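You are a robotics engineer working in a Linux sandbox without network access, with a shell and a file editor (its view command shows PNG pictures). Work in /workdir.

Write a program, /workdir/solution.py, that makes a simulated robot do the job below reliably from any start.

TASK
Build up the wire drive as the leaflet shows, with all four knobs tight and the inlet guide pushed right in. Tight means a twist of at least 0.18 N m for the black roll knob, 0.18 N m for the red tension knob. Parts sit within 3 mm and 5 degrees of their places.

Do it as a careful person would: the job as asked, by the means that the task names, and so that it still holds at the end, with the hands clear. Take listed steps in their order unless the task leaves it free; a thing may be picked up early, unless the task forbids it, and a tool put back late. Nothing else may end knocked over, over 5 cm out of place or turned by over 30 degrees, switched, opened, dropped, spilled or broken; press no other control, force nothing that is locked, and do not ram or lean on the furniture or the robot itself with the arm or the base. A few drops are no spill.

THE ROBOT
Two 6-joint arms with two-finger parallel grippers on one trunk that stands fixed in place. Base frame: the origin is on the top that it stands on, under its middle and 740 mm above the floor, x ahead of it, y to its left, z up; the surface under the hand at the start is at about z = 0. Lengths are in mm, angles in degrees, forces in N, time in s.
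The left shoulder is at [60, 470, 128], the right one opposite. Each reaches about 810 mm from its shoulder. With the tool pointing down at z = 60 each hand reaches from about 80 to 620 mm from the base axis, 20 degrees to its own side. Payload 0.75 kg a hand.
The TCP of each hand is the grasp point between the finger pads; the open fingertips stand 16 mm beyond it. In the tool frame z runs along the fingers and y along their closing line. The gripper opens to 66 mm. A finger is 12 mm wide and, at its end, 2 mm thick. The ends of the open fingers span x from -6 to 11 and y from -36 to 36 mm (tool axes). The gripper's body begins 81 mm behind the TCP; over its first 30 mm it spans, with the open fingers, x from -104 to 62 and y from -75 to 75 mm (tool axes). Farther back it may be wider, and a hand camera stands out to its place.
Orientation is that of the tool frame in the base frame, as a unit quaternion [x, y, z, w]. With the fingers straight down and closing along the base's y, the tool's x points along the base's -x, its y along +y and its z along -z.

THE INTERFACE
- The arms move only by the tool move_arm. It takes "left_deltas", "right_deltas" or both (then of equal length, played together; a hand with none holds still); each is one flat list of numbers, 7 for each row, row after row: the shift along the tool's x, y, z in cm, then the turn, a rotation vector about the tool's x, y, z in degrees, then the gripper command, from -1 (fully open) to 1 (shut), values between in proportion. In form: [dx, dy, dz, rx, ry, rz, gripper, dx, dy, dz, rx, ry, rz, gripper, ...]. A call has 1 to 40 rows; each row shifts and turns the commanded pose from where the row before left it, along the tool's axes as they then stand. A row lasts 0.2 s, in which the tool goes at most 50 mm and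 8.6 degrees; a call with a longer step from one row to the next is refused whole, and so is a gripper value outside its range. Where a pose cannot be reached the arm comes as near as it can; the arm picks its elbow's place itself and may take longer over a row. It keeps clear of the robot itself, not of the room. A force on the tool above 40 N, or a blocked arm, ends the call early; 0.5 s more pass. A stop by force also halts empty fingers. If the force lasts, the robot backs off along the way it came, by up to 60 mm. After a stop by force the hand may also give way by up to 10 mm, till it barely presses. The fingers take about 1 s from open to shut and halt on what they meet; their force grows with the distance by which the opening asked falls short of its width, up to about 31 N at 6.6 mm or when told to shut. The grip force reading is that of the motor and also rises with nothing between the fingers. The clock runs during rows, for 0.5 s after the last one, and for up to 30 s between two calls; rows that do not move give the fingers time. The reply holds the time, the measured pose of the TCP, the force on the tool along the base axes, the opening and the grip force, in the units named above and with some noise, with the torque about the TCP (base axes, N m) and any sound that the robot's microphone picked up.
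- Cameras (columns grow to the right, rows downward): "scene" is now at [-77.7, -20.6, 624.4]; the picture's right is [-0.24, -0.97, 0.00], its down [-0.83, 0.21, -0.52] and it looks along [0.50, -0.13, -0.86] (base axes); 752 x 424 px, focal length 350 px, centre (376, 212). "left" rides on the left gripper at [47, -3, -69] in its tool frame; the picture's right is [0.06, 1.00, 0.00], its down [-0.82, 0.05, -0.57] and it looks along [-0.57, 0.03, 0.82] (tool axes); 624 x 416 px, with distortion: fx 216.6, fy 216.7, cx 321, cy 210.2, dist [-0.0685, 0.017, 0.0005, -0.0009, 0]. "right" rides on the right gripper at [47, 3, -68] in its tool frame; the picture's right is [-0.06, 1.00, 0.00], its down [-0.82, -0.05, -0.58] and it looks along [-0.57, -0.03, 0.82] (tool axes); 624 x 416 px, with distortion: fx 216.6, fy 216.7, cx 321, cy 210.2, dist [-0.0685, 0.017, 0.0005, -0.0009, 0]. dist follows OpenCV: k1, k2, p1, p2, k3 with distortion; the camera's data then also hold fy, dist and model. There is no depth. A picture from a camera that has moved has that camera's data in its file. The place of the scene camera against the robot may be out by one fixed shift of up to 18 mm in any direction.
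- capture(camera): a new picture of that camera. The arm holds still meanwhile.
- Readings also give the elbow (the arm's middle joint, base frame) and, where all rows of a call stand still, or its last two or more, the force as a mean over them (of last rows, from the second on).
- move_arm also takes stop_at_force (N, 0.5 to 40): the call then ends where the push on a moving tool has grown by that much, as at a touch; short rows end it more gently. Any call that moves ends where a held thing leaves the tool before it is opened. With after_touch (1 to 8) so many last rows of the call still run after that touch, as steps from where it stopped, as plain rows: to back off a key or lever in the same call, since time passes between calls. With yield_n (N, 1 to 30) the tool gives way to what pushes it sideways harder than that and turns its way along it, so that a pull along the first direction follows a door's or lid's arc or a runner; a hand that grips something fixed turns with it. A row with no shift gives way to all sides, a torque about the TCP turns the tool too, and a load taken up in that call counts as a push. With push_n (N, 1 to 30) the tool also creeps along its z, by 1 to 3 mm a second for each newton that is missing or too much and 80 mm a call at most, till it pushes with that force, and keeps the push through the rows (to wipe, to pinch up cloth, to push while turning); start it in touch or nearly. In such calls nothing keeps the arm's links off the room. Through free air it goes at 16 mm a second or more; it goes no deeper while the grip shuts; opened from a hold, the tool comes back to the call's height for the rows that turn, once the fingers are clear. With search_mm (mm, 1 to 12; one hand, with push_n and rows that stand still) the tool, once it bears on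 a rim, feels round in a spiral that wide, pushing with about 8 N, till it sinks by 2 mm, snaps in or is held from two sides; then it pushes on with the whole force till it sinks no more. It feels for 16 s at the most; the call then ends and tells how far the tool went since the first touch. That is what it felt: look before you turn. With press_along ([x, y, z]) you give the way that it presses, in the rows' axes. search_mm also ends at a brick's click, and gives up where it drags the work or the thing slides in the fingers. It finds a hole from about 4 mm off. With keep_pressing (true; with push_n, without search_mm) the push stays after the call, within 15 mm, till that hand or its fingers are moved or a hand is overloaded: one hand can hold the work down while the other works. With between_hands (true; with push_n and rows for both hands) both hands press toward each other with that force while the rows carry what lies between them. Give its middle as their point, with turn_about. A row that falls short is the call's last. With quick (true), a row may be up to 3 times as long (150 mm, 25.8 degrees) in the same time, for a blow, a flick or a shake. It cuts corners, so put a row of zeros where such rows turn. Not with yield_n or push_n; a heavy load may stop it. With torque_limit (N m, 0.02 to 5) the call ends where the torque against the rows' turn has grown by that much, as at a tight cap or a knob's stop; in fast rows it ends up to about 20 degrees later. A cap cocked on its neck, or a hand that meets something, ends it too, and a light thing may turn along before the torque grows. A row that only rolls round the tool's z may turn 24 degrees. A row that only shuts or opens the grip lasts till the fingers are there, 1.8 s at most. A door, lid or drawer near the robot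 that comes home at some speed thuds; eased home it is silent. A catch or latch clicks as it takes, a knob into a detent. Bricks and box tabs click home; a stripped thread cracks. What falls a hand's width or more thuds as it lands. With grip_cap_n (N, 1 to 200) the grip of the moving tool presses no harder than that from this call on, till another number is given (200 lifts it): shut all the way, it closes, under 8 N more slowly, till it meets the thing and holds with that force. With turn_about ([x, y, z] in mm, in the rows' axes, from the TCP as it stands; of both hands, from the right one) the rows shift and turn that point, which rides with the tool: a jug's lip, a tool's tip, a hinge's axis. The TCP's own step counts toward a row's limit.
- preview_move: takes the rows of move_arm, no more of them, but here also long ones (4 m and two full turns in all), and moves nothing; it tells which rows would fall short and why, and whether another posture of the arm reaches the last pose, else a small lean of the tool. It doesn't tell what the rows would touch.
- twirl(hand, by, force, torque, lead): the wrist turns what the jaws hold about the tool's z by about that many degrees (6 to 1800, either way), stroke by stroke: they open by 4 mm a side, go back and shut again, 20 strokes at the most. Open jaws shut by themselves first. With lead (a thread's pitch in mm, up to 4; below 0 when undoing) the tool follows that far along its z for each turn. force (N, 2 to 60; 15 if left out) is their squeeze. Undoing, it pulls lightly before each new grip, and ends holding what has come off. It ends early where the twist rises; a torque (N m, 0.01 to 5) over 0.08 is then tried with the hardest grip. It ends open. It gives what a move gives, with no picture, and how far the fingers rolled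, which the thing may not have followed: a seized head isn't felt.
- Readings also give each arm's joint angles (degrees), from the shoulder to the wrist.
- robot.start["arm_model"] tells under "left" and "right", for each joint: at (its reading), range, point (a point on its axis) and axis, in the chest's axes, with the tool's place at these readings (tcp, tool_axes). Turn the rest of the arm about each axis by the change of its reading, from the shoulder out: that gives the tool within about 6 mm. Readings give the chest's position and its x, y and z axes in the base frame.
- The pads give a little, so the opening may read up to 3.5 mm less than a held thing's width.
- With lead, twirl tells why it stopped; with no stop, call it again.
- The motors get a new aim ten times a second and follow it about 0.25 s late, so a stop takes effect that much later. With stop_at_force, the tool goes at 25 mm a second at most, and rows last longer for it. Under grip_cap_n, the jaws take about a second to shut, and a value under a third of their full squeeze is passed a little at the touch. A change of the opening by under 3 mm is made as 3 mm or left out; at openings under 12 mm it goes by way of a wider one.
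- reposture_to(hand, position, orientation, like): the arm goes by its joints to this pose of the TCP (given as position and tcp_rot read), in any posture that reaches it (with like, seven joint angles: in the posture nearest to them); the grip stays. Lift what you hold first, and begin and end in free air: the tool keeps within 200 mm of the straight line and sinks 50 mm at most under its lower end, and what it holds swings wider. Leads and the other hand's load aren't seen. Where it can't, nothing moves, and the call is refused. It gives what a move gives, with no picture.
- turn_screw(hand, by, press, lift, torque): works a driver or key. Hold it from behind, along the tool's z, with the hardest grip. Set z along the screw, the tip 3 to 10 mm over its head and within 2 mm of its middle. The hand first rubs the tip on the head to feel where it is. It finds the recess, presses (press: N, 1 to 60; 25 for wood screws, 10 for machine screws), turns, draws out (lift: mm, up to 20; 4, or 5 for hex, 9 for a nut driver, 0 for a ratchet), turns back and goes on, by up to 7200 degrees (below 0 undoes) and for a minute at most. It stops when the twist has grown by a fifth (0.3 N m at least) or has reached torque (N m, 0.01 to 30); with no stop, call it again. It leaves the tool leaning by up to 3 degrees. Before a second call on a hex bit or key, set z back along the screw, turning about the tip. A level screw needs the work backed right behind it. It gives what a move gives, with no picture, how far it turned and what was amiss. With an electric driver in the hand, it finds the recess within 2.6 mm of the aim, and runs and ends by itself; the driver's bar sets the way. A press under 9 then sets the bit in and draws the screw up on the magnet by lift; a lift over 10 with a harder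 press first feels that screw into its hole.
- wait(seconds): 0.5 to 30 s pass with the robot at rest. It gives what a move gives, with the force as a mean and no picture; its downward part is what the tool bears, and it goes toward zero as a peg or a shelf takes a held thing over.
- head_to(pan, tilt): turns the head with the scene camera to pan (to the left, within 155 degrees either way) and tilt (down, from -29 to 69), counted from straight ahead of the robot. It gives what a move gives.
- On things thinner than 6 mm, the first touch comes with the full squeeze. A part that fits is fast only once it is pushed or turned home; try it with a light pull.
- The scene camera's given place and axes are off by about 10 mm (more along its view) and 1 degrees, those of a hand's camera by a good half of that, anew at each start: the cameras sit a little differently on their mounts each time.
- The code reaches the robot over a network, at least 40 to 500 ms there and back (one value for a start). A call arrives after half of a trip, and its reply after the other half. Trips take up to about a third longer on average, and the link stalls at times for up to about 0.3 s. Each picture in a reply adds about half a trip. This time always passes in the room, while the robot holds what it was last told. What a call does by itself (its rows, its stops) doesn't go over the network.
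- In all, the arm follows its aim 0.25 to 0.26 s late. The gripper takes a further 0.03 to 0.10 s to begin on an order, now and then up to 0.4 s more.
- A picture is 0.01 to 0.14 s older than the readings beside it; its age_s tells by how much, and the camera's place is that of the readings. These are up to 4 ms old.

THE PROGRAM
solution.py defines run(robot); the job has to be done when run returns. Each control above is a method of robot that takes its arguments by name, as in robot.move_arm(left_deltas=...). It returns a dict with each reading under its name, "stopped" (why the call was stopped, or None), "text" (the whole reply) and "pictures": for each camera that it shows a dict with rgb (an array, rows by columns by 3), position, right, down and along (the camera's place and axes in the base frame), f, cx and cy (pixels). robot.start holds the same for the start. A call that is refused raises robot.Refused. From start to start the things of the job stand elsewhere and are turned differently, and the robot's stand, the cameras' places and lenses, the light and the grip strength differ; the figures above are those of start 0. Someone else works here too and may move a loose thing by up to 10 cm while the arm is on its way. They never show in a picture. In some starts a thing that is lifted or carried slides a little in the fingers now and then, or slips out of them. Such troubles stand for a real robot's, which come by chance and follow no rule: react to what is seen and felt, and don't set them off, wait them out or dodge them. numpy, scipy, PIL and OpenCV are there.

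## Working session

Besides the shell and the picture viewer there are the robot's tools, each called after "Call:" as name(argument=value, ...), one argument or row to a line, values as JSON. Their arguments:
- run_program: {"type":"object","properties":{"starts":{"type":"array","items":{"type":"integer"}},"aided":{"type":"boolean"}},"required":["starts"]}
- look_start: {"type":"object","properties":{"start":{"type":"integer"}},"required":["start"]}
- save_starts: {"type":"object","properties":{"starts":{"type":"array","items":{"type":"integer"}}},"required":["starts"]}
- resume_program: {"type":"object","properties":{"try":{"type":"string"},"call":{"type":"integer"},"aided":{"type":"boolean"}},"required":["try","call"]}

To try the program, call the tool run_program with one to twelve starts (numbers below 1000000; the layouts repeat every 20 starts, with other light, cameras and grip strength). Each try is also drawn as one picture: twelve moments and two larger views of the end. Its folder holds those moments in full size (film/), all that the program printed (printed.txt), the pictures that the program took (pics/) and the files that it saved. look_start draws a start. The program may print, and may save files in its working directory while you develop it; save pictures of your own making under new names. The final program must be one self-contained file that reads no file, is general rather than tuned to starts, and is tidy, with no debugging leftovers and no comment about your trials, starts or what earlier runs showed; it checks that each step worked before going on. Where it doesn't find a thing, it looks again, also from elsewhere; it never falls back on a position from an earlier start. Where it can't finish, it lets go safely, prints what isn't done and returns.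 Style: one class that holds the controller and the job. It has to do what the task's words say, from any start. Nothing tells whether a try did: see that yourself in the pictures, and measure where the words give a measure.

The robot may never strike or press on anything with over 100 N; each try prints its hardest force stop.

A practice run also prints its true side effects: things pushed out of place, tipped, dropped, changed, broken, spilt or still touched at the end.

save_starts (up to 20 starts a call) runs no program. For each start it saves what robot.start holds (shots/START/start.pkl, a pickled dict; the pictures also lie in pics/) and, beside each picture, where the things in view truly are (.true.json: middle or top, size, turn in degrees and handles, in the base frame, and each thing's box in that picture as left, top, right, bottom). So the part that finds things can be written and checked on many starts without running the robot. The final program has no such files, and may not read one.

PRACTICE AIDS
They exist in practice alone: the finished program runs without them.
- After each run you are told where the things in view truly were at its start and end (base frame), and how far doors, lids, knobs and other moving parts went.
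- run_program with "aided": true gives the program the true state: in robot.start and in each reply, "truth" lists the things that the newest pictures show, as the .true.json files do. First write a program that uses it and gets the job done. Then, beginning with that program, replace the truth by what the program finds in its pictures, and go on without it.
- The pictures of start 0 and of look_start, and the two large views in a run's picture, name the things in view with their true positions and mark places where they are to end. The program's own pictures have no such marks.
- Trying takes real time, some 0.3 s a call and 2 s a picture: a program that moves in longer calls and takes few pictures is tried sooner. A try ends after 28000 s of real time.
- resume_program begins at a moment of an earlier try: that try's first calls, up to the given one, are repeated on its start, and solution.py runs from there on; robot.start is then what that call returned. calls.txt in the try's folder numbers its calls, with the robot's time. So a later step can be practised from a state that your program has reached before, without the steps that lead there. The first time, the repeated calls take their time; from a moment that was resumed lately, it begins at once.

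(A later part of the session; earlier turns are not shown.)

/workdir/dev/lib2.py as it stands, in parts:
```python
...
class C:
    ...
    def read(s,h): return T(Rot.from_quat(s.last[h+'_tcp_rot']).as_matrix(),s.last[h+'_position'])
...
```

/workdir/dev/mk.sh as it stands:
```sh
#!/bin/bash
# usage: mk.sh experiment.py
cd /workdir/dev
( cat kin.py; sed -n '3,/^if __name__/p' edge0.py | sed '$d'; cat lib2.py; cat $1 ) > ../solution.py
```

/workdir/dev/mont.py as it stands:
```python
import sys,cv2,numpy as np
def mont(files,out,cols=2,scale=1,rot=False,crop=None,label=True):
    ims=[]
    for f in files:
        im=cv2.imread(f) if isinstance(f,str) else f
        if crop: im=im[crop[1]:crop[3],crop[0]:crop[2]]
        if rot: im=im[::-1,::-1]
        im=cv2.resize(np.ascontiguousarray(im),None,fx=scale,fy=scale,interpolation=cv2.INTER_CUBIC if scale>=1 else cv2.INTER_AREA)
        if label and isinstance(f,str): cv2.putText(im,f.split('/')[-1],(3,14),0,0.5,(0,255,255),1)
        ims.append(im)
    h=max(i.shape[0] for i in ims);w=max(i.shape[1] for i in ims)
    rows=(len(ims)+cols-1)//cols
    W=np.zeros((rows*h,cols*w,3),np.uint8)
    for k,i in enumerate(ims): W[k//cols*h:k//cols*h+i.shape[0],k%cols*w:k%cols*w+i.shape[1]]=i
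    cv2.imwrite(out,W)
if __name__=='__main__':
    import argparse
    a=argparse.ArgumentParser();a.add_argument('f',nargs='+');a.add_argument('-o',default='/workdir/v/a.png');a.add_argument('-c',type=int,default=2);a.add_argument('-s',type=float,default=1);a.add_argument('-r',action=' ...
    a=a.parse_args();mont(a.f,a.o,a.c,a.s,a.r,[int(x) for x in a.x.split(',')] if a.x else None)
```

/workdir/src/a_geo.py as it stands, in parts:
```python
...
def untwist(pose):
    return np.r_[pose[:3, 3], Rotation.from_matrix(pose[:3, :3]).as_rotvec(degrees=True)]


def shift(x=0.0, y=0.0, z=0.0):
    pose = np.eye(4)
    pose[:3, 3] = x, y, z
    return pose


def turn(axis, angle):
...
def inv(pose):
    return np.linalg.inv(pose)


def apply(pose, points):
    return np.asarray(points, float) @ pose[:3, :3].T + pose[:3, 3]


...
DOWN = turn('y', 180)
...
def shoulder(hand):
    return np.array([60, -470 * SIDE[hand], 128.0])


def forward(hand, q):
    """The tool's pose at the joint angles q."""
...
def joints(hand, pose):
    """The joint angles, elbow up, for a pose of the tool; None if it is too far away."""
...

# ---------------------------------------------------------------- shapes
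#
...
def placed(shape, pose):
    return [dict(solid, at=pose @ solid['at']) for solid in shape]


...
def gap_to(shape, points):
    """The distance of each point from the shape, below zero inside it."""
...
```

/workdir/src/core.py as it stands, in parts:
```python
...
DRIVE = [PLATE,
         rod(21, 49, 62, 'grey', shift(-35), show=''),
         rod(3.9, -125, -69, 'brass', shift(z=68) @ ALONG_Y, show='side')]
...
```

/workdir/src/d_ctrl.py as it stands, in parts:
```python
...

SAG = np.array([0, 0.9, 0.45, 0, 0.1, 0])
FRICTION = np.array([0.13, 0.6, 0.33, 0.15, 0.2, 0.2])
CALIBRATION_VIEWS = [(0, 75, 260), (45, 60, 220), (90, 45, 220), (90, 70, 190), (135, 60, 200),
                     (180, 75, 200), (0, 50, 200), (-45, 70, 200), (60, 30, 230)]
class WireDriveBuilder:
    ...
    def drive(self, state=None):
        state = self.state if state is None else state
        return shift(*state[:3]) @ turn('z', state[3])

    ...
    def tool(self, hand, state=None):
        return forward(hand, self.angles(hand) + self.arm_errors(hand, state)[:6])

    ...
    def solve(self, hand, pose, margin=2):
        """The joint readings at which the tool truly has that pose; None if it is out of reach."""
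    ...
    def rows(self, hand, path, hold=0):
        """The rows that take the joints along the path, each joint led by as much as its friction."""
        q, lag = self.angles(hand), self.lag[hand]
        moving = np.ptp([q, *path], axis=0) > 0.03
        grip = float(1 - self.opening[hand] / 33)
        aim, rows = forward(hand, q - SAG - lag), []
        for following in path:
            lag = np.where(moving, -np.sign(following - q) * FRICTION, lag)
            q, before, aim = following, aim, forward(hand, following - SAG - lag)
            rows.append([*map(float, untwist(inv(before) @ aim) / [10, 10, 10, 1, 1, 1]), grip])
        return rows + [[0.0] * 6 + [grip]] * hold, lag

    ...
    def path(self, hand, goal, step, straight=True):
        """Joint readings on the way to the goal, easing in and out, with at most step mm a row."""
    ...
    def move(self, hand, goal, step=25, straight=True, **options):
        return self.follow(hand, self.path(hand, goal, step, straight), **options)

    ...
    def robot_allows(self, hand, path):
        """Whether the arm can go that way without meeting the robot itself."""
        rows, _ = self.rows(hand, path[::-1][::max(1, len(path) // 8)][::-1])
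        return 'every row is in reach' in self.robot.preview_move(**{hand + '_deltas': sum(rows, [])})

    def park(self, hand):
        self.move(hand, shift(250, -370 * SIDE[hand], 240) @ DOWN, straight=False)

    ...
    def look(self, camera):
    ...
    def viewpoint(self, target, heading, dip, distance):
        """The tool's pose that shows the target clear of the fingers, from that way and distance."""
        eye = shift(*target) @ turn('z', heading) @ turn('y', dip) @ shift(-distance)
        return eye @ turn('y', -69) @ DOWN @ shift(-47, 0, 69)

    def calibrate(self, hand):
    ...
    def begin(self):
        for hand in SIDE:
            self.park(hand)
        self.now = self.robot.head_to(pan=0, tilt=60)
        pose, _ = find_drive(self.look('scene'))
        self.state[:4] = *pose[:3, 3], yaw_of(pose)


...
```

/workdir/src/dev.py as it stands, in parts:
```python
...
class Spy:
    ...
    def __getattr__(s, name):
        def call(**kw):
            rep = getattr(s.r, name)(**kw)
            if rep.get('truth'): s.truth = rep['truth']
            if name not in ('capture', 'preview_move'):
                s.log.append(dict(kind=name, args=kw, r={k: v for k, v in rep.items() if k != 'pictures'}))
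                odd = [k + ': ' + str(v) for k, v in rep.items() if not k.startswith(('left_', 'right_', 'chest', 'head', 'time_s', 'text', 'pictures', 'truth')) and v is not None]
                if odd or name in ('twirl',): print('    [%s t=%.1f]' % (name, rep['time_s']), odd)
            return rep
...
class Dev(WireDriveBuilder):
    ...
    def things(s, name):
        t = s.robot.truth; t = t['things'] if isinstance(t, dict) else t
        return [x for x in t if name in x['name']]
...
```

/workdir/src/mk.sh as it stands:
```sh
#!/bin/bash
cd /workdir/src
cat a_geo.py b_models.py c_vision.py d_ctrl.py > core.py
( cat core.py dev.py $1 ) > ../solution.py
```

```bash
cd /workdir; sed 's/ *$//' runs/008_start0/printed.txt; sed 's/ *$//' runs/008_start1/printed.txt | head -62
```

```text
    [move_arm t=5.4] ["left joints allow a turn about the tool's z of: [200.0, -140.0]"]
    [move_arm t=7.8] ["right joints allow a turn about the tool's z of: [140.0, -200.0]"]
    [move_arm t=11.1] ["right joints allow a turn about the tool's z of: [140.0, -200.0]"]
fingers right 0.98 [ 2.62  0.4  -5.52 -0.14 -0.42  0.05]
    [move_arm t=13.3] ["right joints allow a turn about the tool's z of: [140.0, -200.0]"]
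fingers right 0.97 [ 2.69  0.25 -5.37 -0.24 -0.47  0.01]
    [move_arm t=17.6] ["right joints allow a turn about the tool's z of: [110.0, -230.0]"]
  #3 drive right 0.83 innov [-1.84 11.43  1.44  1.12 -0.01  0.2 ] W [ 288.76 -100.64   -0.      0.04]
    [move_arm t=21.9] ["right joints allow a turn about the tool's z of: [160.0, -190.0]"]
  #4 drive right 0.85 innov [ 0.82  0.01  0.23  0.05 -0.09  0.04] W [ 289.   -101.69   -0.13    0.33]
    [move_arm t=27.9] ["right joints allow a turn about the tool's z of: [230.0, -110.0]"]
  #5 drive right 0.89 innov [-0.94 -0.09 -0.44 -0.06 -0.16  0.09] W [ 289.01 -100.95   -0.49   -0.09]
    [move_arm t=31.2] ["right joints allow a turn about the tool's z of: [200.0, -140.0]"]
  #6 drive right 0.83 innov [-0.47  0.06  0.17  0.08  0.05  0.02] W [ 289.1  -101.12   -0.28   -0.17]
    [move_arm t=36.2] ["right joints allow a turn about the tool's z of: [260.0, -80.0]"]
  #7 drive right 0.90 innov [-0.13 -0.31 -0.08 -0.05 -0.03  0.07] W [ 288.82 -101.36   -0.36   -0.21]
    [move_arm t=40.3] ["right joints allow a turn about the tool's z of: [290.0, -50.0]"]
  #8 drive right 0.91 innov [ 0.29  0.35  0.39  0.04 -0.06  0.05] W [ 288.99 -101.08   -0.39   -0.08]
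    [move_arm t=49.4] ["right joints allow a turn about the tool's z of: [160.0, -180.0]"]
    [move_arm t=55.0] ["right joints allow a turn about the tool's z of: [90.0, -250.0]"]
  #9 drive right 0.83 innov [ 0.02  0.34  0.56 -0.03  0.05  0.02] W [ 288.7  -101.09   -0.27   -0.08]
    [move_arm t=59.0] ["right joints allow a turn about the tool's z of: [70.0, -280.0]"]
  #10 drive right 0.81 innov [-0.11  0.18 -0.3  -0.06  0.05  0.05] W [ 288.55 -101.03   -0.24   -0.06]
    [move_arm t=67.7] ["right joints allow a turn about the tool's z of: [180.0, -170.0]"]
  #11 drive right 0.88 innov [-0.2   0.31  0.11 -0.09  0.02 -0.01] W [ 288.12 -100.92   -0.29   -0.04]
[-0.11  0.08  0.25 -0.4   0.76  0.27  2.57  0.15 -5.45 -0.32 -0.41  0.01]
    [move_arm t=73.0] ["right joints allow a turn about the tool's z of: [140.0, -200.0]"]
    [move_arm t=75.6] ["right joints allow a turn about the tool's z of: [170.0, -170.0]"]
right 300 after reposture [ 0.11  0.14 -0.12  0.24 -0.06 -0.26]
    [move_arm t=78.9] ["right joints allow a turn about the tool's z of: [170.0, -170.0]"]
    -2.5 8 [ 0.09  1.39 -0.24  0.03  0.25  0.25]
    [move_arm t=81.3] ["right joints allow a turn about the tool's z of: [170.0, -170.0]"]
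    2.5 8 [-0.13  0.12  0.83 -0.08 -0.23 -0.17]
    [move_arm t=82.8] ["right joints allow a turn about the tool's z of: [170.0, -170.0]"]
    -2.5 3 [ 0.35  0.96 -0.04  0.13  0.35  0.22]
    [move_arm t=84.2] ["right joints allow a turn about the tool's z of: [170.0, -170.0]"]
    2.5 3 [ 0.18  0.2   0.69 -0.17 -0.03  0.39]
    [move_arm t=86.7] ["right joints allow a turn about the tool's z of: [170.0, -170.0]"]
    -2.5 8 [ 0.14  1.21 -0.13  0.3   0.38 -0.06]
    [move_arm t=89.1] ["right joints allow a turn about the tool's z of: [170.0, -170.0]"]
    2.5 8 [-0.55  0.09  0.79  0.15 -0.2  -0.56]
    [move_arm t=90.5] ["right joints allow a turn about the tool's z of: [170.0, -170.0]"]
    [move_arm t=91.6] ["right joints allow a turn about the tool's z of: [170.0, -170.0]"]
    [move_arm t=92.6] ["right joints allow a turn about the tool's z of: [170.0, -170.0]"]
   to (10, 0, 0) [0.21 0.85 2.78] [1.59 1.65 0.26] [ 0.39 -0.16  0.48]
    [move_arm t=93.9] ["right joints allow a turn about the tool's z of: [170.0, -170.0]"]
    [move_arm t=94.9] ["right joints allow a turn about the tool's z of: [170.0, -170.0]"]
    [move_arm t=95.9] ["right joints allow a turn about the tool's z of: [170.0, -170.0]"]
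   to (0, 10, 0) [-1.07  0.94  1.08] [ 0.32 -0.06 -0.71] [-0.69 -0.63  1.69]
    [move_arm t=98.1] ["right joints allow a turn about the tool's z of: [170.0, -170.0]"]
    [move_arm t=99.1] ["right joints allow a turn about the tool's z of: [170.0, -170.0]"]
    [move_arm t=100.2] ["right joints allow a turn about the tool's z of: [170.0, -170.0]"]
   to (0, 0, -30) [ 0.44  0.8  -1.34] [-0.46 -0.19  0.04] [-0.37 -0.48 -0.25]
    [move_arm t=101.2] ["right joints allow a turn about the tool's z of: [170.0, -170.0]"]
    [move_arm t=102.2] ["right joints allow a turn about the tool's z of: [170.0, -170.0]"]
    [move_arm t=103.3] ["right joints allow a turn about the tool's z of: [170.0, -170.0]"]
   to (1, 0, -30) [-0.38  0.02 -0.76] [ 0.43 -0.38  0.77] [0.33 0.53 1.32]
    [move_arm t=104.3] ["right joints allow a turn about the tool's z of: [170.0, -170.0]"]
    [move_arm t=105.4] ["right joints allow a turn about the tool's z of: [170.0, -170.0]"]
    [move_arm t=106.4] ["right joints allow a turn about the tool's z of: [170.0, -170.0]"]
   to (1, 1, -30) [ 0.62 -1.48 -1.64] [-0.95  0.7   0.55] [ 0.54  1.4  -1.06]
    [move_arm t=107.4] ["right joints allow a turn about the tool's z of: [170.0, -170.0]"]
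    [move_arm t=108.5] ["right joints allow a turn about the tool's z of: [170.0, -170.0]"]
    [move_arm t=109.5] ["right joints allow a turn about the tool's z of: [170.0, -170.0]"]
   to (0, 0, -30) [ 0.23 -0.97  0.84] [-0.85  0.4   0.36] [ 0.55  1.4  -0.15]
    [move_arm t=111.2] ["right joints allow a turn about the tool's z of: [170.0, -170.0]"]
    [move_arm t=112.2] ["right joints allow a turn about the tool's z of: [170.0, -170.0]"]
    [move_arm t=113.2] ["right joints allow a turn about the tool's z of: [170.0, -170.0]"]
   to (0, 0, -50) [ 0.69 -1.36  0.18] [ 0.19 -1.57 -0.3 ] [0.61 0.32 1.28]
    [move_arm t=116.7] ["right joints allow a turn about the tool's z of: [170.0, -170.0]"]
right 450 after reposture [ 0.28  0.33  0.49  0.01 -0.24  0.21]
    [move_arm t=120.0] ["right joints allow a turn about the tool's z of: [170.0, -170.0]"]
    -2.5 8 [0.22 1.69 0.13 0.15 0.28 0.13]
    [move_arm t=122.4] ["right joints allow a turn about the tool's z of: [170.0, -170.0]"]
    2.5 8 [-0.18  0.46  0.62 -0.14 -0.12 -0.11]
    [move_arm t=123.9] ["right joints allow a turn about the tool's z of: [170.0, -170.0]"]
    -2.5 3 [0.03 1.77 0.07 0.24 0.12 0.28]
    [move_arm t=125.3] ["right joints allow a turn about the tool's z of: [170.0, -170.0]"]
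    2.5 3 [-0.04  0.1   1.2  -0.05 -0.47 -0.21]
    [move_arm t=127.7] ["right joints allow a turn about the tool's z of: [170.0, -170.0]"]
    -2.5 8 [0.13 1.55 0.23 0.24 0.18 0.38]
    [move_arm t=130.2] ["right joints allow a turn about the tool's z of: [170.0, -170.0]"]
    2.5 8 [-0.    0.2   1.25 -0.26 -0.45 -0.02]
    [move_arm t=131.8] ["right joints allow a turn about the tool's z of: [170.0, -170.0]"]
    [move_arm t=132.9] ["right joints allow a turn about the tool's z of: [170.0, -170.0]"]
    [move_arm t=133.9] ["right joints allow a turn about the tool's z of: [170.0, -170.0]"]
   to (10, 0, 0) [0.99 1.73 2.4 ] [ 0.35 -0.38 -4.08] [-0.43 -1.17  0.83]
    [move_arm t=135.1] ["right joints allow a turn about the tool's z of: [170.0, -170.0]"]
    [move_arm t=136.2] ["right joints allow a turn about the tool's z of: [170.0, -170.0]"]
    [move_arm t=137.2] ["right joints allow a turn about the tool's z of: [170.0, -170.0]"]
   to (0, 10, 0) [-0.23  0.16  0.9 ] [-0.44  0.27  1.7 ] [ 1.17 -0.74  0.7 ]
    [move_arm t=139.1] ["right joints allow a turn about the tool's z of: [170.0, -170.0]"]
    [move_arm t=140.1] ["right joints allow a turn about the tool's z of: [170.0, -170.0]"]
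    [move_arm t=141.3] ["right joints allow a turn about the tool's z of: [170.0, -170.0]"]
   to (0, 0, -30) [ 0.13  1.77 -0.54] [-1.4  -0.73 -3.82] [-0.36  0.48  2.55]
    [move_arm t=142.4] ["right joints allow a turn about the tool's z of: [170.0, -170.0]"]
    [move_arm t=143.4] ["right joints allow a turn about the tool's z of: [170.0, -170.0]"]
    [move_arm t=144.5] ["right joints allow a turn about the tool's z of: [170.0, -170.0]"]
   to (1, 0, -30) [1.63 0.38 1.42] [-1.29 -0.72 -1.22] [-0.38 -0.43 -0.84]
    [move_arm t=145.5] ["right joints allow a turn about the tool's z of: [170.0, -170.0]"]
    [move_arm t=146.5] ["right joints allow a turn about the tool's z of: [170.0, -170.0]"]
    [move_arm t=147.7] ["right joints allow a turn about the tool's z of: [170.0, -170.0]"]
   to (1, 1, -30) [ 0.03 -0.53  0.65] [0.14 1.07 0.95] [ 0.84  0.46 -0.66]
    [move_arm t=148.7] ["right joints allow a turn about the tool's z of: [170.0, -170.0]"]
    [move_arm t=149.9] ["right joints allow a turn about the tool's z of: [170.0, -170.0]"]
    [move_arm t=150.9] ["right joints allow a turn about the tool's z of: [170.0, -170.0]"]
   to (0, 0, -30) [-0.09 -0.32 -1.63] [ 0.42 -0.93 -1.62] [0.02 0.78 0.93]
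    [move_arm t=152.3] ["right joints allow a turn about the tool's z of: [170.0, -170.0]"]
    [move_arm t=153.4] ["right joints allow a turn about the tool's z of: [170.0, -170.0]"]
    [move_arm t=154.4] ["right joints allow a turn about the tool's z of: [170.0, -170.0]"]
   to (0, 0, -50) [-1.07 -0.44  3.27] [ 0.13  0.64 -1.32] [-0.66  0.65  0.4 ]
    [move_arm t=158.3] ["right joints allow a turn about the tool's z of: [170.0, -170.0]"]
right 550 after reposture [ 0.06 -0.09  0.19  0.04 -0.46  0.1 ]
    [move_arm t=161.6] ["right joints allow a turn about the tool's z of: [170.0, -170.0]"]
    -2.5 8 [ 0.81  2.19 -0.48  0.16  0.75 -0.1 ]
    [move_arm t=164.0] ["right joints allow a turn about the tool's z of: [170.0, -170.0]"]
    2.5 8 [-0.02  0.45  0.59 -0.27 -0.16  0.12]
    [move_arm t=165.4] ["right joints allow a turn about the tool's z of: [170.0, -170.0]"]
    -2.5 3 [ 1.    2.23 -0.23  0.27  0.44 -0.49]
    [move_arm t=167.0] ["right joints allow a turn about the tool's z of: [170.0, -170.0]"]
    2.5 3 [ 0.06  0.29  1.06  0.   -0.29  0.1 ]
    [move_arm t=169.4] ["right joints allow a turn about the tool's z of: [170.0, -170.0]"]
    -2.5 8 [ 0.94  2.06  0.04  0.25  0.22 -0.56]
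    [move_arm t=171.9] ["right joints allow a turn about the tool's z of: [170.0, -170.0]"]
    2.5 8 [-0.04 -0.11  1.91 -0.25 -0.81 -0.02]
    [move_arm t=174.3] ["right joints allow a turn about the tool's z of: [170.0, -170.0]"]
    [move_arm t=175.5] ["right joints allow a turn about the tool's z of: [170.0, -170.0]"]
    [move_arm t=176.6] ["right joints allow a turn about the tool's z of: [170.0, -170.0]"]
   to (10, 0, 0) [-0.63  1.96  0.59] [ 0.14  2.15 -2.16] [ 0.33 -0.05 -1.24]
    [move_arm t=178.0] ["right joints allow a turn about the tool's z of: [170.0, -170.0]"]
    [move_arm t=179.1] ["right joints allow a turn about the tool's z of: [170.0, -170.0]"]
    [move_arm t=180.3] ["right joints allow a turn about the tool's z of: [170.0, -170.0]"]
   to (0, 10, 0) [ 0.59  0.8  -1.72] [-0.33 -0.91 -0.65] [-1.31 -0.1   3.05]
    [move_arm t=182.7] ["right joints allow a turn about the tool's z of: [170.0, -170.0]"]
    [move_arm t=184.0] ["right joints allow a turn about the tool's z of: [170.0, -170.0]"]
    [move_arm t=185.0] ["right joints allow a turn about the tool's z of: [170.0, -170.0]"]
   to (0, 0, -30) [1.99 2.95 9.18] [-0.46  1.23  0.15] [-1.86  1.94  0.66]
    [move_arm t=186.1] ["right joints allow a turn about the tool's z of: [170.0, -170.0]"]
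    [move_arm t=187.1] ["right joints allow a turn about the tool's z of: [170.0, -170.0]"]
    [move_arm t=188.1] ["right joints allow a turn about the tool's z of: [170.0, -170.0]"]
   to (1, 0, -30) [1.25 1.13 0.34] [-2.46  0.73 -0.62] [ 0.14  0.43 -0.93]
    [move_arm t=189.2] ["right joints allow a turn about the tool's z of: [170.0, -170.0]"]
    [move_arm t=190.2] ["right joints allow a turn about the tool's z of: [170.0, -170.0]"]
    [move_arm t=191.3] ["right joints allow a turn about the tool's z of: [170.0, -170.0]"]
   to (1, 1, -30) [ 0.03 -0.06 -0.75] [ 0.23 -0.36 -0.65] [-0.67 -2.26 -0.12]
    [move_arm t=192.3] ["right joints allow a turn about the tool's z of: [170.0, -170.0]"]
    [move_arm t=193.3] ["right joints allow a turn about the tool's z of: [170.0, -170.0]"]
    [move_arm t=194.4] ["right joints allow a turn about the tool's z of: [170.0, -170.0]"]
   to (0, 0, -30) [ 1.72 -0.36 -1.47] [-0.78  0.14 -0.64] [-0.68 -1.06 -0.63]
    [move_arm t=195.8] ["right joints allow a turn about the tool's z of: [170.0, -170.0]"]
    [move_arm t=197.1] ["right joints allow a turn about the tool's z of: [170.0, -170.0]"]
    [move_arm t=198.1] ["right joints allow a turn about the tool's z of: [170.0, -170.0]"]
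   to (0, 0, -50) [4.17 1.31 9.38] [1.64 0.9  4.09] [ 0.45 -0.5   4.77]
    [move_arm t=203.5] ["right joints allow a turn about the tool's z of: [140.0, -200.0]"]
    [move_arm t=205.2] ["left joints allow a turn about the tool's z of: [200.0, -140.0]"]
fingers left 0.94 [-3.21 -0.01 -7.59  0.05  0.18 -0.11]
    [move_arm t=207.1] ["left joints allow a turn about the tool's z of: [200.0, -140.0]"]
fingers left 0.94 [-3.02 -0.01 -7.95 -0.03  0.06 -0.06]
    [move_arm t=213.7] ["left joints allow a turn about the tool's z of: [200.0, -150.0]"]
  #14 drive left 0.73 innov [ 2.48 -5.98  1.35 -0.96 -0.88  0.02] W [286.31 -99.8   -0.3    0.24]
    [move_arm t=219.0] ["left joints allow a turn about the tool's z of: [140.0, -210.0]"]
  #15 drive left 0.83 innov [-0.42 -0.23  0.58  0.16  0.01  0.04] W [ 286.57 -100.     -0.16    0.23]
    [move_arm t=223.2] ["left joints allow a turn about the tool's z of: [150.0, -200.0]"]
  #16 drive left 0.84 innov [ 0.47 -0.01 -0.28  0.05 -0.07  0.01] W [ 286.81 -100.06   -0.23    0.16]
    [move_arm t=227.9] ["left joints allow a turn about the tool's z of: [90.0, -250.0]"]
  #17 drive left 0.86 innov [-0.27 -0.38  0.3  -0.05 -0.02  0.02] W [ 286.98 -100.2    -0.24    0.14]
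    [move_arm t=236.2] ["left joints allow a turn about the tool's z of: [200.0, -150.0]"]
  #18 drive left 0.84 innov [ 0.58 -0.42  0.42  0.05 -0.02  0.06] W [ 286.84 -100.14   -0.23    0.17]
[-0.24 -0.13  0.25  0.56  0.98 -0.01 -2.85 -0.05 -8.04 -0.05 -0.04 -0.06]
    [move_arm t=241.3] ["left joints allow a turn about the tool's z of: [200.0, -140.0]"]
    [move_arm t=243.9] ["left joints allow a turn about the tool's z of: [170.0, -170.0]"]
left 300 after reposture [-0.02  0.67  0.09 -0.35 -0.09 -0.08]
    [move_arm t=247.2] ["left joints allow a turn about the tool's z of: [170.0, -170.0]"]
    -2.5 8 [ 0.36  1.23 -0.14 -0.1   0.33  0.42]
    [move_arm t=249.7] ["left joints allow a turn about the tool's z of: [170.0, -170.0]"]
    2.5 8 [ 0.06  0.13  0.97 -0.58 -0.39  0.31]
    [move_arm t=251.1] ["left joints allow a turn about the tool's z of: [170.0, -170.0]"]
    -2.5 3 [ 0.24  1.14 -0.17  0.25  0.28  0.18]
    [move_arm t=252.6] ["left joints allow a turn about the tool's z of: [170.0, -170.0]"]
< truncated 40 characters >  0.24]
    [move_arm t=255.0] ["left joints allow a turn about the tool's z of: [170.0, -170.0]"]
    -2.5 8 [-0.07  0.91 -0.    0.26  0.33  0.11]
    [move_arm t=257.4] ["left joints allow a turn about the tool's z of: [170.0, -170.0]"]
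    2.5 8 [ 0.13  0.12  0.75 -0.49 -0.3   0.01]
    [move_arm t=258.9] ["left joints allow a turn about the tool's z of: [170.0, -170.0]"]
    [move_arm t=259.9] ["left joints allow a turn about the tool's z of: [170.0, -170.0]"]
    [move_arm t=261.0] ["left joints allow a turn about the tool's z of: [170.0, -170.0]"]
   to (10, 0, 0) [ 0.77 -1.03  3.02] [ 1.07 -0.42 -0.08] [-0.64  0.44  1.22]
    [move_arm t=262.2] ["left joints allow a turn about the tool's z of: [170.0, -170.0]"]
    [move_arm t=263.2] ["left joints allow a turn about the tool's z of: [170.0, -170.0]"]
    [move_arm t=264.3] ["left joints allow a turn about the tool's z of: [170.0, -170.0]"]
   to (0, 10, 0) [ 0.62 -0.23 -0.32] [-1.19  0.15  0.  ] [ 0.21 -0.44 -1.68]
    [move_arm t=266.1] ["left joints allow a turn about the tool's z of: [170.0, -170.0]"]
    [move_arm t=267.2] ["left joints allow a turn about the tool's z of: [170.0, -170.0]"]
    [move_arm t=268.2] ["left joints allow a turn about the tool's z of: [170.0, -170.0]"]
   to (0, 0, -30) [1.05 0.11 1.05] [-0.05 -0.91  0.46] [-0.95 -0.1   0.84]
    [move_arm t=269.2] ["left joints allow a turn about the tool's z of: [170.0, -170.0]"]
    [move_arm t=270.3] ["left joints allow a turn about the tool's z of: [170.0, -170.0]"]
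    [move_arm t=271.3] ["left joints allow a turn about the tool's z of: [170.0, -170.0]"]
   to (1, 0, -30) [-0.56  1.72 -1.73] [1.04 1.36 1.17] [ 1.56 -1.47  0.72]
    [move_arm t=272.4] ["left joints allow a turn about the tool's z of: [170.0, -170.0]"]
    [move_arm t=273.4] ["left joints allow a turn about the tool's z of: [170.0, -170.0]"]
    [move_arm t=274.4] ["left joints allow a turn about the tool's z of: [170.0, -170.0]"]
   to (1, 1, -30) [-0.65 -0.51  0.56] [-0.56  0.67 -1.5 ] [ 0.05 -1.37  1.22]
    [move_arm t=275.5] ["left joints allow a turn about the tool's z of: [170.0, -170.0]"]
    [move_arm t=276.5] ["left joints allow a turn about the tool's z of: [170.0, -170.0]"]
    [move_arm t=277.6] ["left joints allow a turn about the tool's z of: [170.0, -170.0]"]
   to (0, 0, -30) [-0.06  0.7  -1.93] [-0.86  1.18  0.96] [ 0.65 -0.59 -1.04]
    [move_arm t=279.2] ["left joints allow a turn about the tool's z of: [170.0, -170.0]"]
    [move_arm t=280.2] ["left joints allow a turn about the tool's z of: [170.0, -170.0]"]
    [move_arm t=281.3] ["left joints allow a turn about the tool's z of: [170.0, -170.0]"]
   to (0, 0, -50) [ 0.65 -0.3   1.19] [-0.85 -0.82  0.41] [-0.66 -0.32  0.11]
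    [move_arm t=284.7] ["left joints allow a turn about the tool's z of: [170.0, -170.0]"]
left 450 after reposture [ 0.08  0.33  0.24  0.03 -0.45 -0.11]
    [move_arm t=288.0] ["left joints allow a turn about the tool's z of: [170.0, -170.0]"]
    -2.5 8 [ 0.33  1.8  -0.02  0.03  0.34  0.15]
    [move_arm t=290.5] ["left joints allow a turn about the tool's z of: [170.0, -170.0]"]
    2.5 8 [-0.14  0.44  0.73 -0.06 -0.34 -0.42]
    [move_arm t=291.9] ["left joints allow a turn about the tool's z of: [170.0, -170.0]"]
    -2.5 3 [ 0.23  1.75 -0.12  0.11  0.25  0.5 ]
    [move_arm t=293.4] ["left joints allow a turn about the tool's z of: [170.0, -170.0]"]
    2.5 3 [ 0.1   0.34  0.77 -0.37 -0.09  0.22]
    [move_arm t=295.9] ["left joints allow a turn about the tool's z of: [170.0, -170.0]"]
    -2.5 8 [-0.05  1.98 -0.19  0.15  0.29 -0.25]
    [move_arm t=298.3] ["left joints allow a turn about the tool's z of: [170.0, -170.0]"]
    2.5 8 [-0.22  0.44  0.5  -0.12  0.14 -0.15]
    [move_arm t=299.8] ["left joints allow a turn about the tool's z of: [170.0, -170.0]"]
    [move_arm t=300.8] ["left joints allow a turn about the tool's z of: [170.0, -170.0]"]
    [move_arm t=301.9] ["left joints allow a turn about the tool's z of: [170.0, -170.0]"]
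   to (10, 0, 0) [-1.66 -1.01 -0.08] [ 0.14 -0.51 -0.58] [ 1.04  0.2  -0.5 ]
    [move_arm t=303.5] ["left joints allow a turn about the tool's z of: [170.0, -170.0]"]
    [move_arm t=304.5] ["left joints allow a turn about the tool's z of: [170.0, -170.0]"]
    [move_arm t=305.6] ["left joints allow a turn about the tool's z of: [170.0, -170.0]"]
   to (0, 10, 0) [-1.32 -2.16 -0.4 ] [ 0.27  0.1  -0.82] [-0.54  1.31 -0.81]
    [move_arm t=307.4] ["left joints allow a turn about the tool's z of: [170.0, -170.0]"]
    [move_arm t=308.5] ["left joints allow a turn about the tool's z of: [170.0, -170.0]"]
    [move_arm t=309.5] ["left joints allow a turn about the tool's z of: [170.0, -170.0]"]
   to (0, 0, -30) [ 0.61 -1.42  2.39] [-0.1   0.89 -0.88] [-0.6   0.45 -0.36]
    [move_arm t=310.5] ["left joints allow a turn about the tool's z of: [170.0, -170.0]"]
    [move_arm t=311.6] ["left joints allow a turn about the tool's z of: [170.0, -170.0]"]
    [move_arm t=312.6] ["left joints allow a turn about the tool's z of: [170.0, -170.0]"]
   to (1, 0, -30) [-0.5  -0.33  0.22] [ 0.7  -0.01  0.2 ] [-0.1  -0.64  0.33]
    [move_arm t=313.7] ["left joints allow a turn about the tool's z of: [170.0, -170.0]"]
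    [move_arm t=314.7] ["left joints allow a turn about the tool's z of: [170.0, -170.0]"]
    [move_arm t=315.8] ["left joints allow a turn about the tool's z of: [170.0, -170.0]"]
   to (1, 1, -30) [-0.1  -0.74  0.13] [ 0.5   0.18 -0.1 ] [-0.31  0.55 -0.66]
    [move_arm t=316.8] ["left joints allow a turn about the tool's z of: [170.0, -170.0]"]
    [move_arm t=317.8] ["left joints allow a turn about the tool's z of: [170.0, -170.0]"]
    [move_arm t=318.9] ["left joints allow a turn about the tool's z of: [170.0, -170.0]"]
   to (0, 0, -30) [ 0.89  1.05 -0.68] [ 0.2  -0.42  1.02] [-0.6  -0.33  0.43]
    [move_arm t=320.3] ["left joints allow a turn about the tool's z of: [170.0, -170.0]"]
    [move_arm t=321.4] ["left joints allow a turn about the tool's z of: [170.0, -170.0]"]
    [move_arm t=322.4] ["left joints allow a turn about the tool's z of: [170.0, -170.0]"]
   to (0, 0, -50) [ 0.09 -0.08  1.61] [-0.01  0.61 -2.12] [ 0.49  0.41 -1.93]
    [move_arm t=326.2] ["left joints allow a turn about the tool's z of: [170.0, -170.0]"]
left 550 after reposture [ 0.19  0.62 -0.08 -0.21  0.1   0.1 ]
    [move_arm t=329.5] ["left joints allow a turn about the tool's z of: [170.0, -170.0]"]
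    -2.5 8 [ 0.16  2.34  0.01  0.13  0.57 -0.03]
    [move_arm t=332.0] ["left joints allow a turn about the tool's z of: [170.0, -170.0]"]
    2.5 8 [-0.09  0.11  1.39 -0.39 -0.59  0.06]
    [move_arm t=333.4] ["left joints allow a turn about the tool's z of: [170.0, -170.0]"]
    -2.5 3 [ 0.06  1.99  0.66 -0.07 -0.16 -0.02]
    [move_arm t=334.9] ["left joints allow a turn about the tool's z of: [170.0, -170.0]"]
    2.5 3 [-0.14  0.12  1.3  -0.25 -0.43 -0.34]
    [move_arm t=337.3] ["left joints allow a turn about the tool's z of: [170.0, -170.0]"]
    -2.5 8 [-0.02  2.2   0.36  0.31  0.09 -0.08]
    [move_arm t=339.8] ["left joints allow a turn about the tool's z of: [170.0, -170.0]"]
    2.5 8 [-0.08  0.23  1.37 -0.36 -0.58 -0.06]
    [move_arm t=342.0] ["left joints allow a turn about the tool's z of: [170.0, -170.0]"]
    [move_arm t=343.0] ["left joints allow a turn about the tool's z of: [170.0, -170.0]"]
    [move_arm t=344.1] ["left joints allow a turn about the tool's z of: [170.0, -170.0]"]
   to (10, 0, 0) [-0.72  0.22  2.15] [ 0.28 -0.17 -0.16] [ 0.78 -0.07  0.42]
    [move_arm t=346.5] ["left joints allow a turn about the tool's z of: [170.0, -170.0]"]
    [move_arm t=347.6] ["left joints allow a turn about the tool's z of: [170.0, -170.0]"]
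    [move_arm t=348.8] ["left joints allow a turn about the tool's z of: [170.0, -170.0]"]
   to (0, 10, 0) [-0.66 -1.9  -6.38] [0.65 0.47 3.6 ] [ 0.53  0.27 -3.71]
    [move_arm t=350.4] ["left joints allow a turn about the tool's z of: [170.0, -170.0]"]
    [move_arm t=351.5] ["left joints allow a turn about the tool's z of: [170.0, -170.0]"]
    [move_arm t=352.5] ["left joints allow a turn about the tool's z of: [170.0, -170.0]"]
   to (0, 0, -30) [0.03 0.67 4.93] [-1.67  0.37  0.1 ] [0.35 0.47 0.61]
    [move_arm t=353.6] ["left joints allow a turn about the tool's z of: [170.0, -170.0]"]
    [move_arm t=354.6] ["left joints allow a turn about the tool's z of: [170.0, -170.0]"]
    [move_arm t=355.6] ["left joints allow a turn about the tool's z of: [170.0, -170.0]"]
   to (1, 0, -30) [ 0.35 -0.14 -1.1 ] [-0.67  1.37 -3.49] [ 0.86 -1.72  3.27]
    [move_arm t=356.7] ["left joints allow a turn about the tool's z of: [170.0, -170.0]"]
    [move_arm t=357.7] ["left joints allow a turn about the tool's z of: [170.0, -170.0]"]
    [move_arm t=358.8] ["left joints allow a turn about the tool's z of: [170.0, -170.0]"]
   to (1, 1, -30) [ 0.14 -0.43 -0.8 ] [-0.47  0.36 -3.49] [0.45 0.16 4.49]
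    [move_arm t=359.8] ["left joints allow a turn about the tool's z of: [170.0, -170.0]"]
    [move_arm t=360.8] ["left joints allow a turn about the tool's z of: [170.0, -170.0]"]
    [move_arm t=361.9] ["left joints allow a turn about the tool's z of: [170.0, -170.0]"]
   to (0, 0, -30) [ 0.14 -0.73 -3.61] [-1.07  0.97 -0.09] [ 0.75 -1.52 -0.04]
    [move_arm t=363.3] ["left joints allow a turn about the tool's z of: [170.0, -170.0]"]
    [move_arm t=364.4] ["left joints allow a turn about the tool's z of: [170.0, -170.0]"]
    [move_arm t=365.4] ["left joints allow a turn about the tool's z of: [170.0, -170.0]"]
   to (0, 0, -50) [-1.29 -0.9  -0.1 ] [0.41 0.3  3.97] [ 0.42 -2.1   0.5 ]
    [move_arm t=370.9] ["left joints allow a turn about the tool's z of: [200.0, -140.0]"]
END
    [move_arm t=3.7] ["left joints allow a turn about the tool's z of: [200.0, -140.0]"]
    [move_arm t=7.5] ["right joints allow a turn about the tool's z of: [140.0, -200.0]"]
    [move_arm t=11.2] ["right joints allow a turn about the tool's z of: [140.0, -200.0]"]
fingers right 0.99 [ 5.07 -2.86 17.43  0.43 -0.11  0.35]
    [move_arm t=13.3] ["right joints allow a turn about the tool's z of: [140.0, -200.0]"]
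fingers right 0.97 [ 4.96 -2.84 17.5   0.44 -0.02  0.31]
    [move_arm t=20.4] ["right joints allow a turn about the tool's z of: [110.0, -230.0]"]
  #3 drive right 0.86 innov [ 5.01  8.61  0.4   2.52 -1.74 -0.41] W [327.78  -3.44  -0.08  -0.22]
    [move_arm t=25.0] ["right joints allow a turn about the tool's z of: [150.0, -190.0]"]
  #4 drive right 0.80 innov [ 1.33  0.69  0.12 -0.3   0.21 -0.51] W [329.79  -1.92  -0.24  -1.07]
    [move_arm t=31.1] ["right joints allow a turn about the tool's z of: [220.0, -120.0]"]
  #5 drive right 0.90 innov [-0.47  1.43  0.14 -0.16  0.36 -0.12] W [331.47  -0.15  -0.29  -0.66]
    [move_arm t=36.1] ["right joints allow a turn about the tool's z of: [200.0, -140.0]"]
  #6 drive right 0.83 innov [-0.01 -0.05  0.21 -0.08 -0.09 -0.07] W [331.17   0.05  -0.34  -0.58]
    [move_arm t=41.2] ["right joints allow a turn about the tool's z of: [250.0, -90.0]"]
  #7 drive right 0.90 innov [-0.08  0.33  0.3  -0.13 -0.18  0.02] W [331.4    0.01  -0.41  -0.43]
    [move_arm t=45.6] ["right joints allow a turn about the tool's z of: [290.0, -50.0]"]
  #8 drive right 0.90 innov [-0.08 -0.04  0.19 -0.09 -0.03  0.05] W [331.39   0.09  -0.32  -0.46]
    [move_arm t=55.1] ["right joints allow a turn about the tool's z of: [160.0, -180.0]"]
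    [move_arm t=60.5] ["right joints allow a turn about the tool's z of: [100.0, -250.0]"]
  #9 drive right 0.83 innov [-0.03 -0.55 -0.51 -0.05  0.    0.06] W [331.     0.42  -0.16  -0.43]
    [move_arm t=65.0] ["right joints allow a turn about the tool's z of: [60.0, -280.0]"]
  #10 drive right 0.75 innov [-0.23  0.1   0.1  -0.11 -0.03  0.09] W [331.17   0.38  -0.04  -0.44]
    [move_arm t=73.8] ["right joints allow a turn about the tool's z of: [170.0, -170.0]"]
  #11 drive right 0.55 innov [ 0.57 -1.35  0.08 -0.11 -0.08 -0.16] W [333.38  -0.71   0.3   -0.86]
[-0.21 -0.33  0.21 -0.02  2.6   0.37  4.75 -2.83 17.42  0.47  0.23  0.34]
    [move_arm t=79.6] ["right joints allow a turn about the tool's z of: [140.0, -200.0]"]
    [move_arm t=82.4] ["right joints allow a turn about the tool's z of: [170.0, -170.0]"]
right 300 after reposture [ 0.17  0.94  0.22 -0.2  -0.41  0.06]
    [move_arm t=86.1] ["right joints allow a turn about the tool's z of: [170.0, -170.0]"]
    -2.5 8 [0.27 1.26 0.03 0.05 0.22 0.17]
    [move_arm t=88.7] ["right joints allow a turn about the tool's z of: [170.0, -170.0]"]
    2.5 8 [ 0.11  0.03  0.85 -0.34 -0.22  0.28]
    [move_arm t=90.3] ["right joints allow a turn about the tool's z of: [170.0, -170.0]"]
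    -2.5 3 [ 0.11  1.05  0.23  0.27  0.08 -0.07]
    [move_arm t=91.8] ["right joints allow a turn about the tool's z of: [170.0, -170.0]"]
    2.5 3 [-0.04  0.18  0.59 -0.17  0.09 -0.05]
    [move_arm t=94.4] ["right joints allow a turn about the tool's z of: [170.0, -170.0]"]
    -2.5 8 [ 0.07  1.15 -0.12  0.18  0.46 -0.09]
    [move_arm t=97.0] ["right joints allow a turn about the tool's z of: [170.0, -170.0]"]
    2.5 8 [ 0.11  0.05  0.87 -0.49 -0.35  0.22]
    [move_arm t=98.5] ["right joints allow a turn about the tool's z of: [170.0, -170.0]"]
    [move_arm t=99.7] ["right joints allow a turn about the tool's z of: [170.0, -170.0]"]
    [move_arm t=100.9] ["right joints allow a turn about the tool's z of: [170.0, -170.0]"]
   to (10, 0, 0) [0.61 3.36 3.85] [ 0.32 -0.47 -0.64] [-0.68 -0.27 -0.69]
    [move_arm t=102.3] ["right joints allow a turn about the tool's z of: [170.0, -170.0]"]
    [move_arm t=103.5] ["right joints allow a turn about the tool's z of: [170.0, -170.0]"]
    [move_arm t=104.6] ["right joints allow a turn about the tool's z of: [170.0, -170.0]"]
   to (0, 10, 0) [1.74 0.37 2.19] [-1.04  0.36 -0.55] [ 1.93 -1.52 -0.46]
    [move_arm t=106.7] ["right joints allow a turn about the tool's z of: [170.0, -170.0]"]
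    [move_arm t=107.8] ["right joints allow a turn about the tool's z of: [170.0, -170.0]"]
    [move_arm t=109.0] ["right joints allow a turn about the tool's z of: [170.0, -170.0]"]
   to (0, 0, -30) [-1.85  0.54 -0.62] [ 0.4  -1.08  0.04] [-0.74  0.63  0.58]
    [move_arm t=110.2] ["right joints allow a turn about the tool's z of: [170.0, -170.0]"]
    [move_arm t=111.3] ["right joints allow a turn about the tool's z of: [170.0, -170.0]"]
    [move_arm t=112.5] ["right joints allow a turn about the tool's z of: [170.0, -170.0]"]
   to (1, 0, -30) [-0.45  1.34  0.09] [ 1.22 -0.62  0.44] [-1.38 -0.6   0.34]
    [move_arm t=113.7] ["right joints allow a turn about the tool's z of: [170.0, -170.0]"]
    [move_arm t=114.9] ["right joints allow a turn about the tool's z of: [170.0, -170.0]"]
    [move_arm t=116.0] ["right joints allow a turn about the tool's z of: [170.0, -170.0]"]
   to (1, 1, -30) [ 0.55  0.14 -1.2 ] [-0.66  0.97  0.3 ] [1.14 0.45 0.8 ]
    [move_arm t=117.2] ["right joints allow a turn about the tool's z of: [170.0, -170.0]"]
```

```bash
cd /workdir/src; sed -i "s/if not k.startswith(('left_', 'right_',/if 'joints allow' not in k and not k.startswith(('left_', 'right_',/" dev.py
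cat > du.py <<'E'
import sys,pickle,json,glob; sys.path.insert(0,'/workdir/src'); sys.path.append('/workdir/dev')
exec(''.join(open('/workdir/src/'+f).read() for f in ('a_geo.py','b_models.py','c_vision.py','d_ctrl.py')))
from mont import mont
np.set_printoptions(precision=2, suppress=True, linewidth=200)
def load(run): return pickle.load(open(f'/workdir/runs/{run}/log.pkl','rb'))
def pics(run,tag=None): return [e for e in load(run) if e['kind']=='pic' and (tag is None or e.get('tag')==tag)]
def bgr(e): return np.ascontiguousarray((e['view'] if 'view' in e else e)['rgb'][...,::-1])
def rd(r,h):
    M=shift(*r[h+'_position']); M[:3,:3]=Rotation.from_quat(r[h+'_tcp_rot']).as_matrix(); return M
E
cat > t.py <<'E'
from du import *
R=[];Q=[]
for run in ('008_start0','008_start1'):
    L=[e for e in load(run) if e['kind']!='pic']
    for i,e in enumerate(L):
        if e['kind']=='reposture_to':
            h=e['args']['hand']; M=shift(*e['args']['position']); M[:3,:3]=Rotation.from_quat(e['args']['orientation']).as_matrix()
            if h=='right' and M[0,3]>500: continue
            P=[rd(x['r'],h) for x in L[i+1:i+7]]
            for k in (0,1):
                d=np.array([untwist(inv(P[k])@p) for p in P[k::2]]); R+=list((d-d.mean(0))*1.225)
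                q=np.array([joints(h,p) for p in P[k::2]]); Q+=list((q-q.mean(0))*1.225)
R=np.array(R);Q=np.array(Q); print(R.std(0),Q.std(0)); print(np.corrcoef(R.T)); print(np.corrcoef(Q.T))
E
python t.py; ls ../runs/00[2-5]*/; head -c 1500 ../runs/005_start1/printed.txt
```

```text
[0.57 0.75 0.55 0.14 0.13 0.15] [0.15 0.14 0.21 0.15 0.19 0.2 ]
[[ 1.    0.3   0.01 -0.28  0.09 -0.06]
 [ 0.3   1.    0.08  0.19 -0.18 -0.19]
 [ 0.01  0.08  1.   -0.05  0.05  0.24]
 [-0.28  0.19 -0.05  1.    0.01 -0.23]
 [ 0.09 -0.18  0.05  0.01  1.    0.12]
 [-0.06 -0.19  0.24 -0.23  0.12  1.  ]]
[[ 1.    0.01  0.03 -0.65  0.1   0.67]
 [ 0.01  1.   -0.85  0.03  0.57 -0.03]
 [ 0.03 -0.85  1.   -0.16 -0.81  0.09]
 [-0.65  0.03 -0.16  1.    0.08 -0.47]
 [ 0.1   0.57 -0.81  0.08  1.   -0.02]
 [ 0.67 -0.03  0.09 -0.47 -0.02  1.  ]]
../runs/002_start0/:
calls.txt
film
film.png
pics
printed.txt
solution.py

../runs/003_start0/:
calls.txt
film
film.png
pics
printed.txt
solution.py

../runs/004_start0/:
calls.txt
film
film.png
log.pkl
pics
printed.txt
solution.py

../runs/005_start1/:
calls.txt
film
film.png
log.pkl
pics
printed.txt
solution.py
right t 2.8 cmd [320. -70. 180.] err [-3.1 -2.3 -6.3] dq [ 0.14  0.29  0.75  0.04  0.36 -0.43] F [-3.7, -5.5, -1.1] w 65.9 
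zero rows
right t 3.8 cmd [320. -70. 180.] err [-2.8 -2.  -6.2] dq [ 0.13  0.39  0.58  0.05  0.43 -0.33] F [-4.7, -5.8, -1.3] w 65.9 
right t 4.7 cmd [320. -70. 180.] err [-2.7 -1.9 -6.2] dq [ 0.14  0.29  0.73  0.01  0.22 -0.32] F [-3.5, -5.9, -1.5] w 65.9 
right t 5.7 cmd [320. -70. 180.] err [-2.6 -1.8 -6.1] dq [ 0.14  0.32  0.66  0.01  0.26 -0.32] F [-3.5, -4.3, -1.1] w 65.9 
right t 6.6 cmd [320. -70. 180.] err [-2.4 -1.8 -6.1] dq [ 0.12  0.35  0.62  0.01  0.27 -0.34] F [-3.0, -4.4, -1.6] w 65.9 
right t 7.6 cmd [320. -70. 180.] err [-2.3 -1.7 -6.1] dq [ 0.12  0.38  0.57  0.01  0.29 -0.34] F [-2.3, -4.1, -0.7] w 65.9 
right t 8.6 cmd [320. -70. 180.] err [-2.2 -1.6 -6.1] dq [ 0.11  0.41  0.52  0.01  0.31 -0.35] F [-2.7, -4.3, -0.7] w 65.9 
right t 9.6 cmd [320. -70. 180.] err [-2.1 -1.5 -6.1] dq [ 0.11  0.44  0.47  0.01  0.33 -0.35] F [-1.9, -2.7, -0.5] w 65.9 
right t 10.5 cmd [320. -70. 180.] err [-2.  -1.5 -6.1] dq [ 0.1   0.45  0.45  0.01  0.34 -0.36] F [-2.5, -3.1, 0.4] w 65.9 
right t 11.5 cmd [320. -70. 180.] err [-2.  -1.4 -6.2] dq [ 0.11  0.47  0.44  0.01  0.33 -0.35] F [-2.1, -3.7, -0.9] w 65.9 
right t 12.4 cmd [320. -70. 180.] err [-1.9 -1.4 -6.2] dq [ 0.1   0.49  0.42  0.01  0.34 -0.36] F [-2.2, -4.3, 0.5] w 65.9 
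right t 13.4 cmd [320. -70. 180.] err [-1.9 -1.4 -6.2] dq [ 0.13  0.44  0.5  -0.08  0.24 -0.21] F [-3.0, -3.9, -1.4] w 65.9 
```

```bash
cd /workdir/src; python - <<'E'
s=open('d_ctrl.py').read()
s=s.replace("""SAG = np.array([0, 0.9, 0.45, 0, 0.1, 0])
FRICTION = np.array([0.13, 0.6, 0.33, 0.15, 0.2, 0.2])
""","")
s=s.replace("""        aim, rows = forward(hand, q - SAG - lag), []
        for following in path:
            lag = np.where(moving, -np.sign(following - q) * FRICTION, lag)
            q, before, aim = following, aim, forward(hand, following - SAG - lag)
""","""        aim, rows = motor_aim(hand, q, lag), []
        for following in path:
            lag = np.where(moving, -np.sign(following - q), lag)
            q, before, aim = following, aim, motor_aim(hand, following, lag)
""")
open('d_ctrl.py','w').write(s)
s=open('a_geo.py').read()
s=s.replace("""# ---------------------------------------------------------------- shapes""",'''def motor_aim(hand, q, lag):
    """The commanded pose at which the joints rest at q; lag (-1 to 1) is their place within friction."""
    reach = np.hypot(*(forward(hand, q)[:2, 3] - shoulder(hand)[:2]))
    friction = np.array([0.1, 0.15 + 0.0013 * reach, 0.38, 0.2, 0.25, 0.18])
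    sag = np.array([0, friction[1] + 0.2, 0.45, 0, 0, 0])
    return forward(hand, q - sag - lag * friction)


# ---------------------------------------------------------------- shapes''')
open('a_geo.py','w').write(s)
E
cat > e3.py <<'E'
def experiment(b):
    b.begin(); th = {}
    for t in b.things(''): th.setdefault(t['name'], []).append(t)
    for h, names in (('right', ('pressure arm', 'black roll knob', 'red tension knob')), ('left', ('drive gear', 'blue feed roll', 'centre guide', 'inlet guide'))):
        b.tag = 'cal'; b.calibrate(h); b.park(h)
        for n in names:
            t = min(th[n], key=lambda t: np.hypot(*(np.array(t['centre']) - shoulder(h))[:2] - 0) + (0 if n != 'black roll knob' else 0)); p = np.array(t['centre'], float); b.tag = n
            away = np.degrees(np.arctan2(*(p - shoulder(h))[1::-1])); top = t['foot_top_z'][1]
            for hd, pitch, z in ((0, 0, 45), (70, 0, 30), (-70, 0, 30), (140, 10, 30), (0, -25, 22), (-60, -25, 22), (60, -25, 22), (-120, 20, 30)):
                M = shift(p[0], p[1], top) @ turn('z', away + hd) @ turn('y', pitch) @ shift(0, 0, z + 16) @ DOWN
                up = shift(0, 0, 70) @ M
                if b.solve(h, up, 3) is None or not b.robot_allows(h, b.path(h, up, 25, False)): continue
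                body = apply(M, [[x, y, zz] for x, zz in ((80, -50), (-104, -81), (0, -50)) for y in (-75, 0, 75)])
                if gap_to(placed(DRIVE, b.drive()), body).min() < 25: continue
                b.move(h, up, straight=False); b.move(h, M, 15, hold=2); b.look(h); b.log[-1]['thing'] = t; b.move(h, up)
        b.park(h)
    lf = th['wire drive leaflet'][0]['centre']; b.tag = 'leaf'; h = 'right'
    for z, dx in ((200, 45), (130, 0), (60, -45)):
        for dy in (-130, 0, 130):
            M = b.viewpoint([lf[0] + dx, lf[1] + dy, z], 0, 42, 165)
            if b.solve(h, M, 3) is not None and b.robot_allows(h, b.path(h, M, 25, False)):
                b.move(h, M, straight=False, hold=2); b.look(h)
    b.park(h); b.tag = 'grip'
    for hd in (0, 90, 180):
        b.move('left', shift(230, 160, 170) @ turn('z', -hd) @ DOWN, straight=False)
        b.move(h, b.viewpoint([230, 160, 250], 90, 10, 330), straight=False, hold=2); b.look(h); b.log[-1]['other'] = b.tool('left')
E
./mk.sh e3.py; cd ..; python -c "import solution"; python - <<'E'
import json
for s in (6,10,13):
    print(s,[(t['name'][:5],t['centre'][:2]) for t in json.load(open(f'/workdir/shots/{s}/pics/000_scene.true.json'))['things']])
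E
```

```text
6 [('centr', [85.0, 68.0]), ('inlet', [98.0, 214.0]), ('drive', [231.0, 155.0]), ('blue ', [364.0, -186.0]), ('press', [212.0, -401.0]), ('drive', [21.0, 114.0]), ('blue ', [334.0, 59.0]), ('press', [438.0, -444.0]), ('black', [246.0, -210.0]), ('red t', [75.0, -139.0]), ('black', [277.0, -270.0]), ('red t', [152.0, -198.0]), ('wire ', [536.0, -43.0])]
10 [('centr', [128.0, 231.0]), ('inlet', [323.0, 297.0]), ('drive', [148.0, 69.0]), ('blue ', [121.0, 339.0]), ('press', [96.0, -291.0]), ('drive', [391.0, 357.0]), ('blue ', [188.0, 198.0]), ('press', [344.0, -352.0]), ('black', [161.0, -24.0]), ('red t', [222.0, -154.0]), ('black', [158.0, -159.0]), ('red t', [349.0, -146.0]), ('wire ', [596.0, 155.0])]
13 [('centr', [228.0, 126.0]), ('inlet', [282.0, 114.0]), ('drive', [148.0, -125.0]), ('blue ', [70.0, 110.0]), ('press', [358.0, -224.0]), ('drive', [277.0, 210.0]), ('blue ', [513.0, 253.0]), ('press', [460.0, -376.0]), ('black', [229.0, -275.0]), ('red t', [253.0, -188.0]), ('black', [281.0, -326.0]), ('red t', [137.0, -264.0]), ('wire ', [553.0, -24.0])]
```

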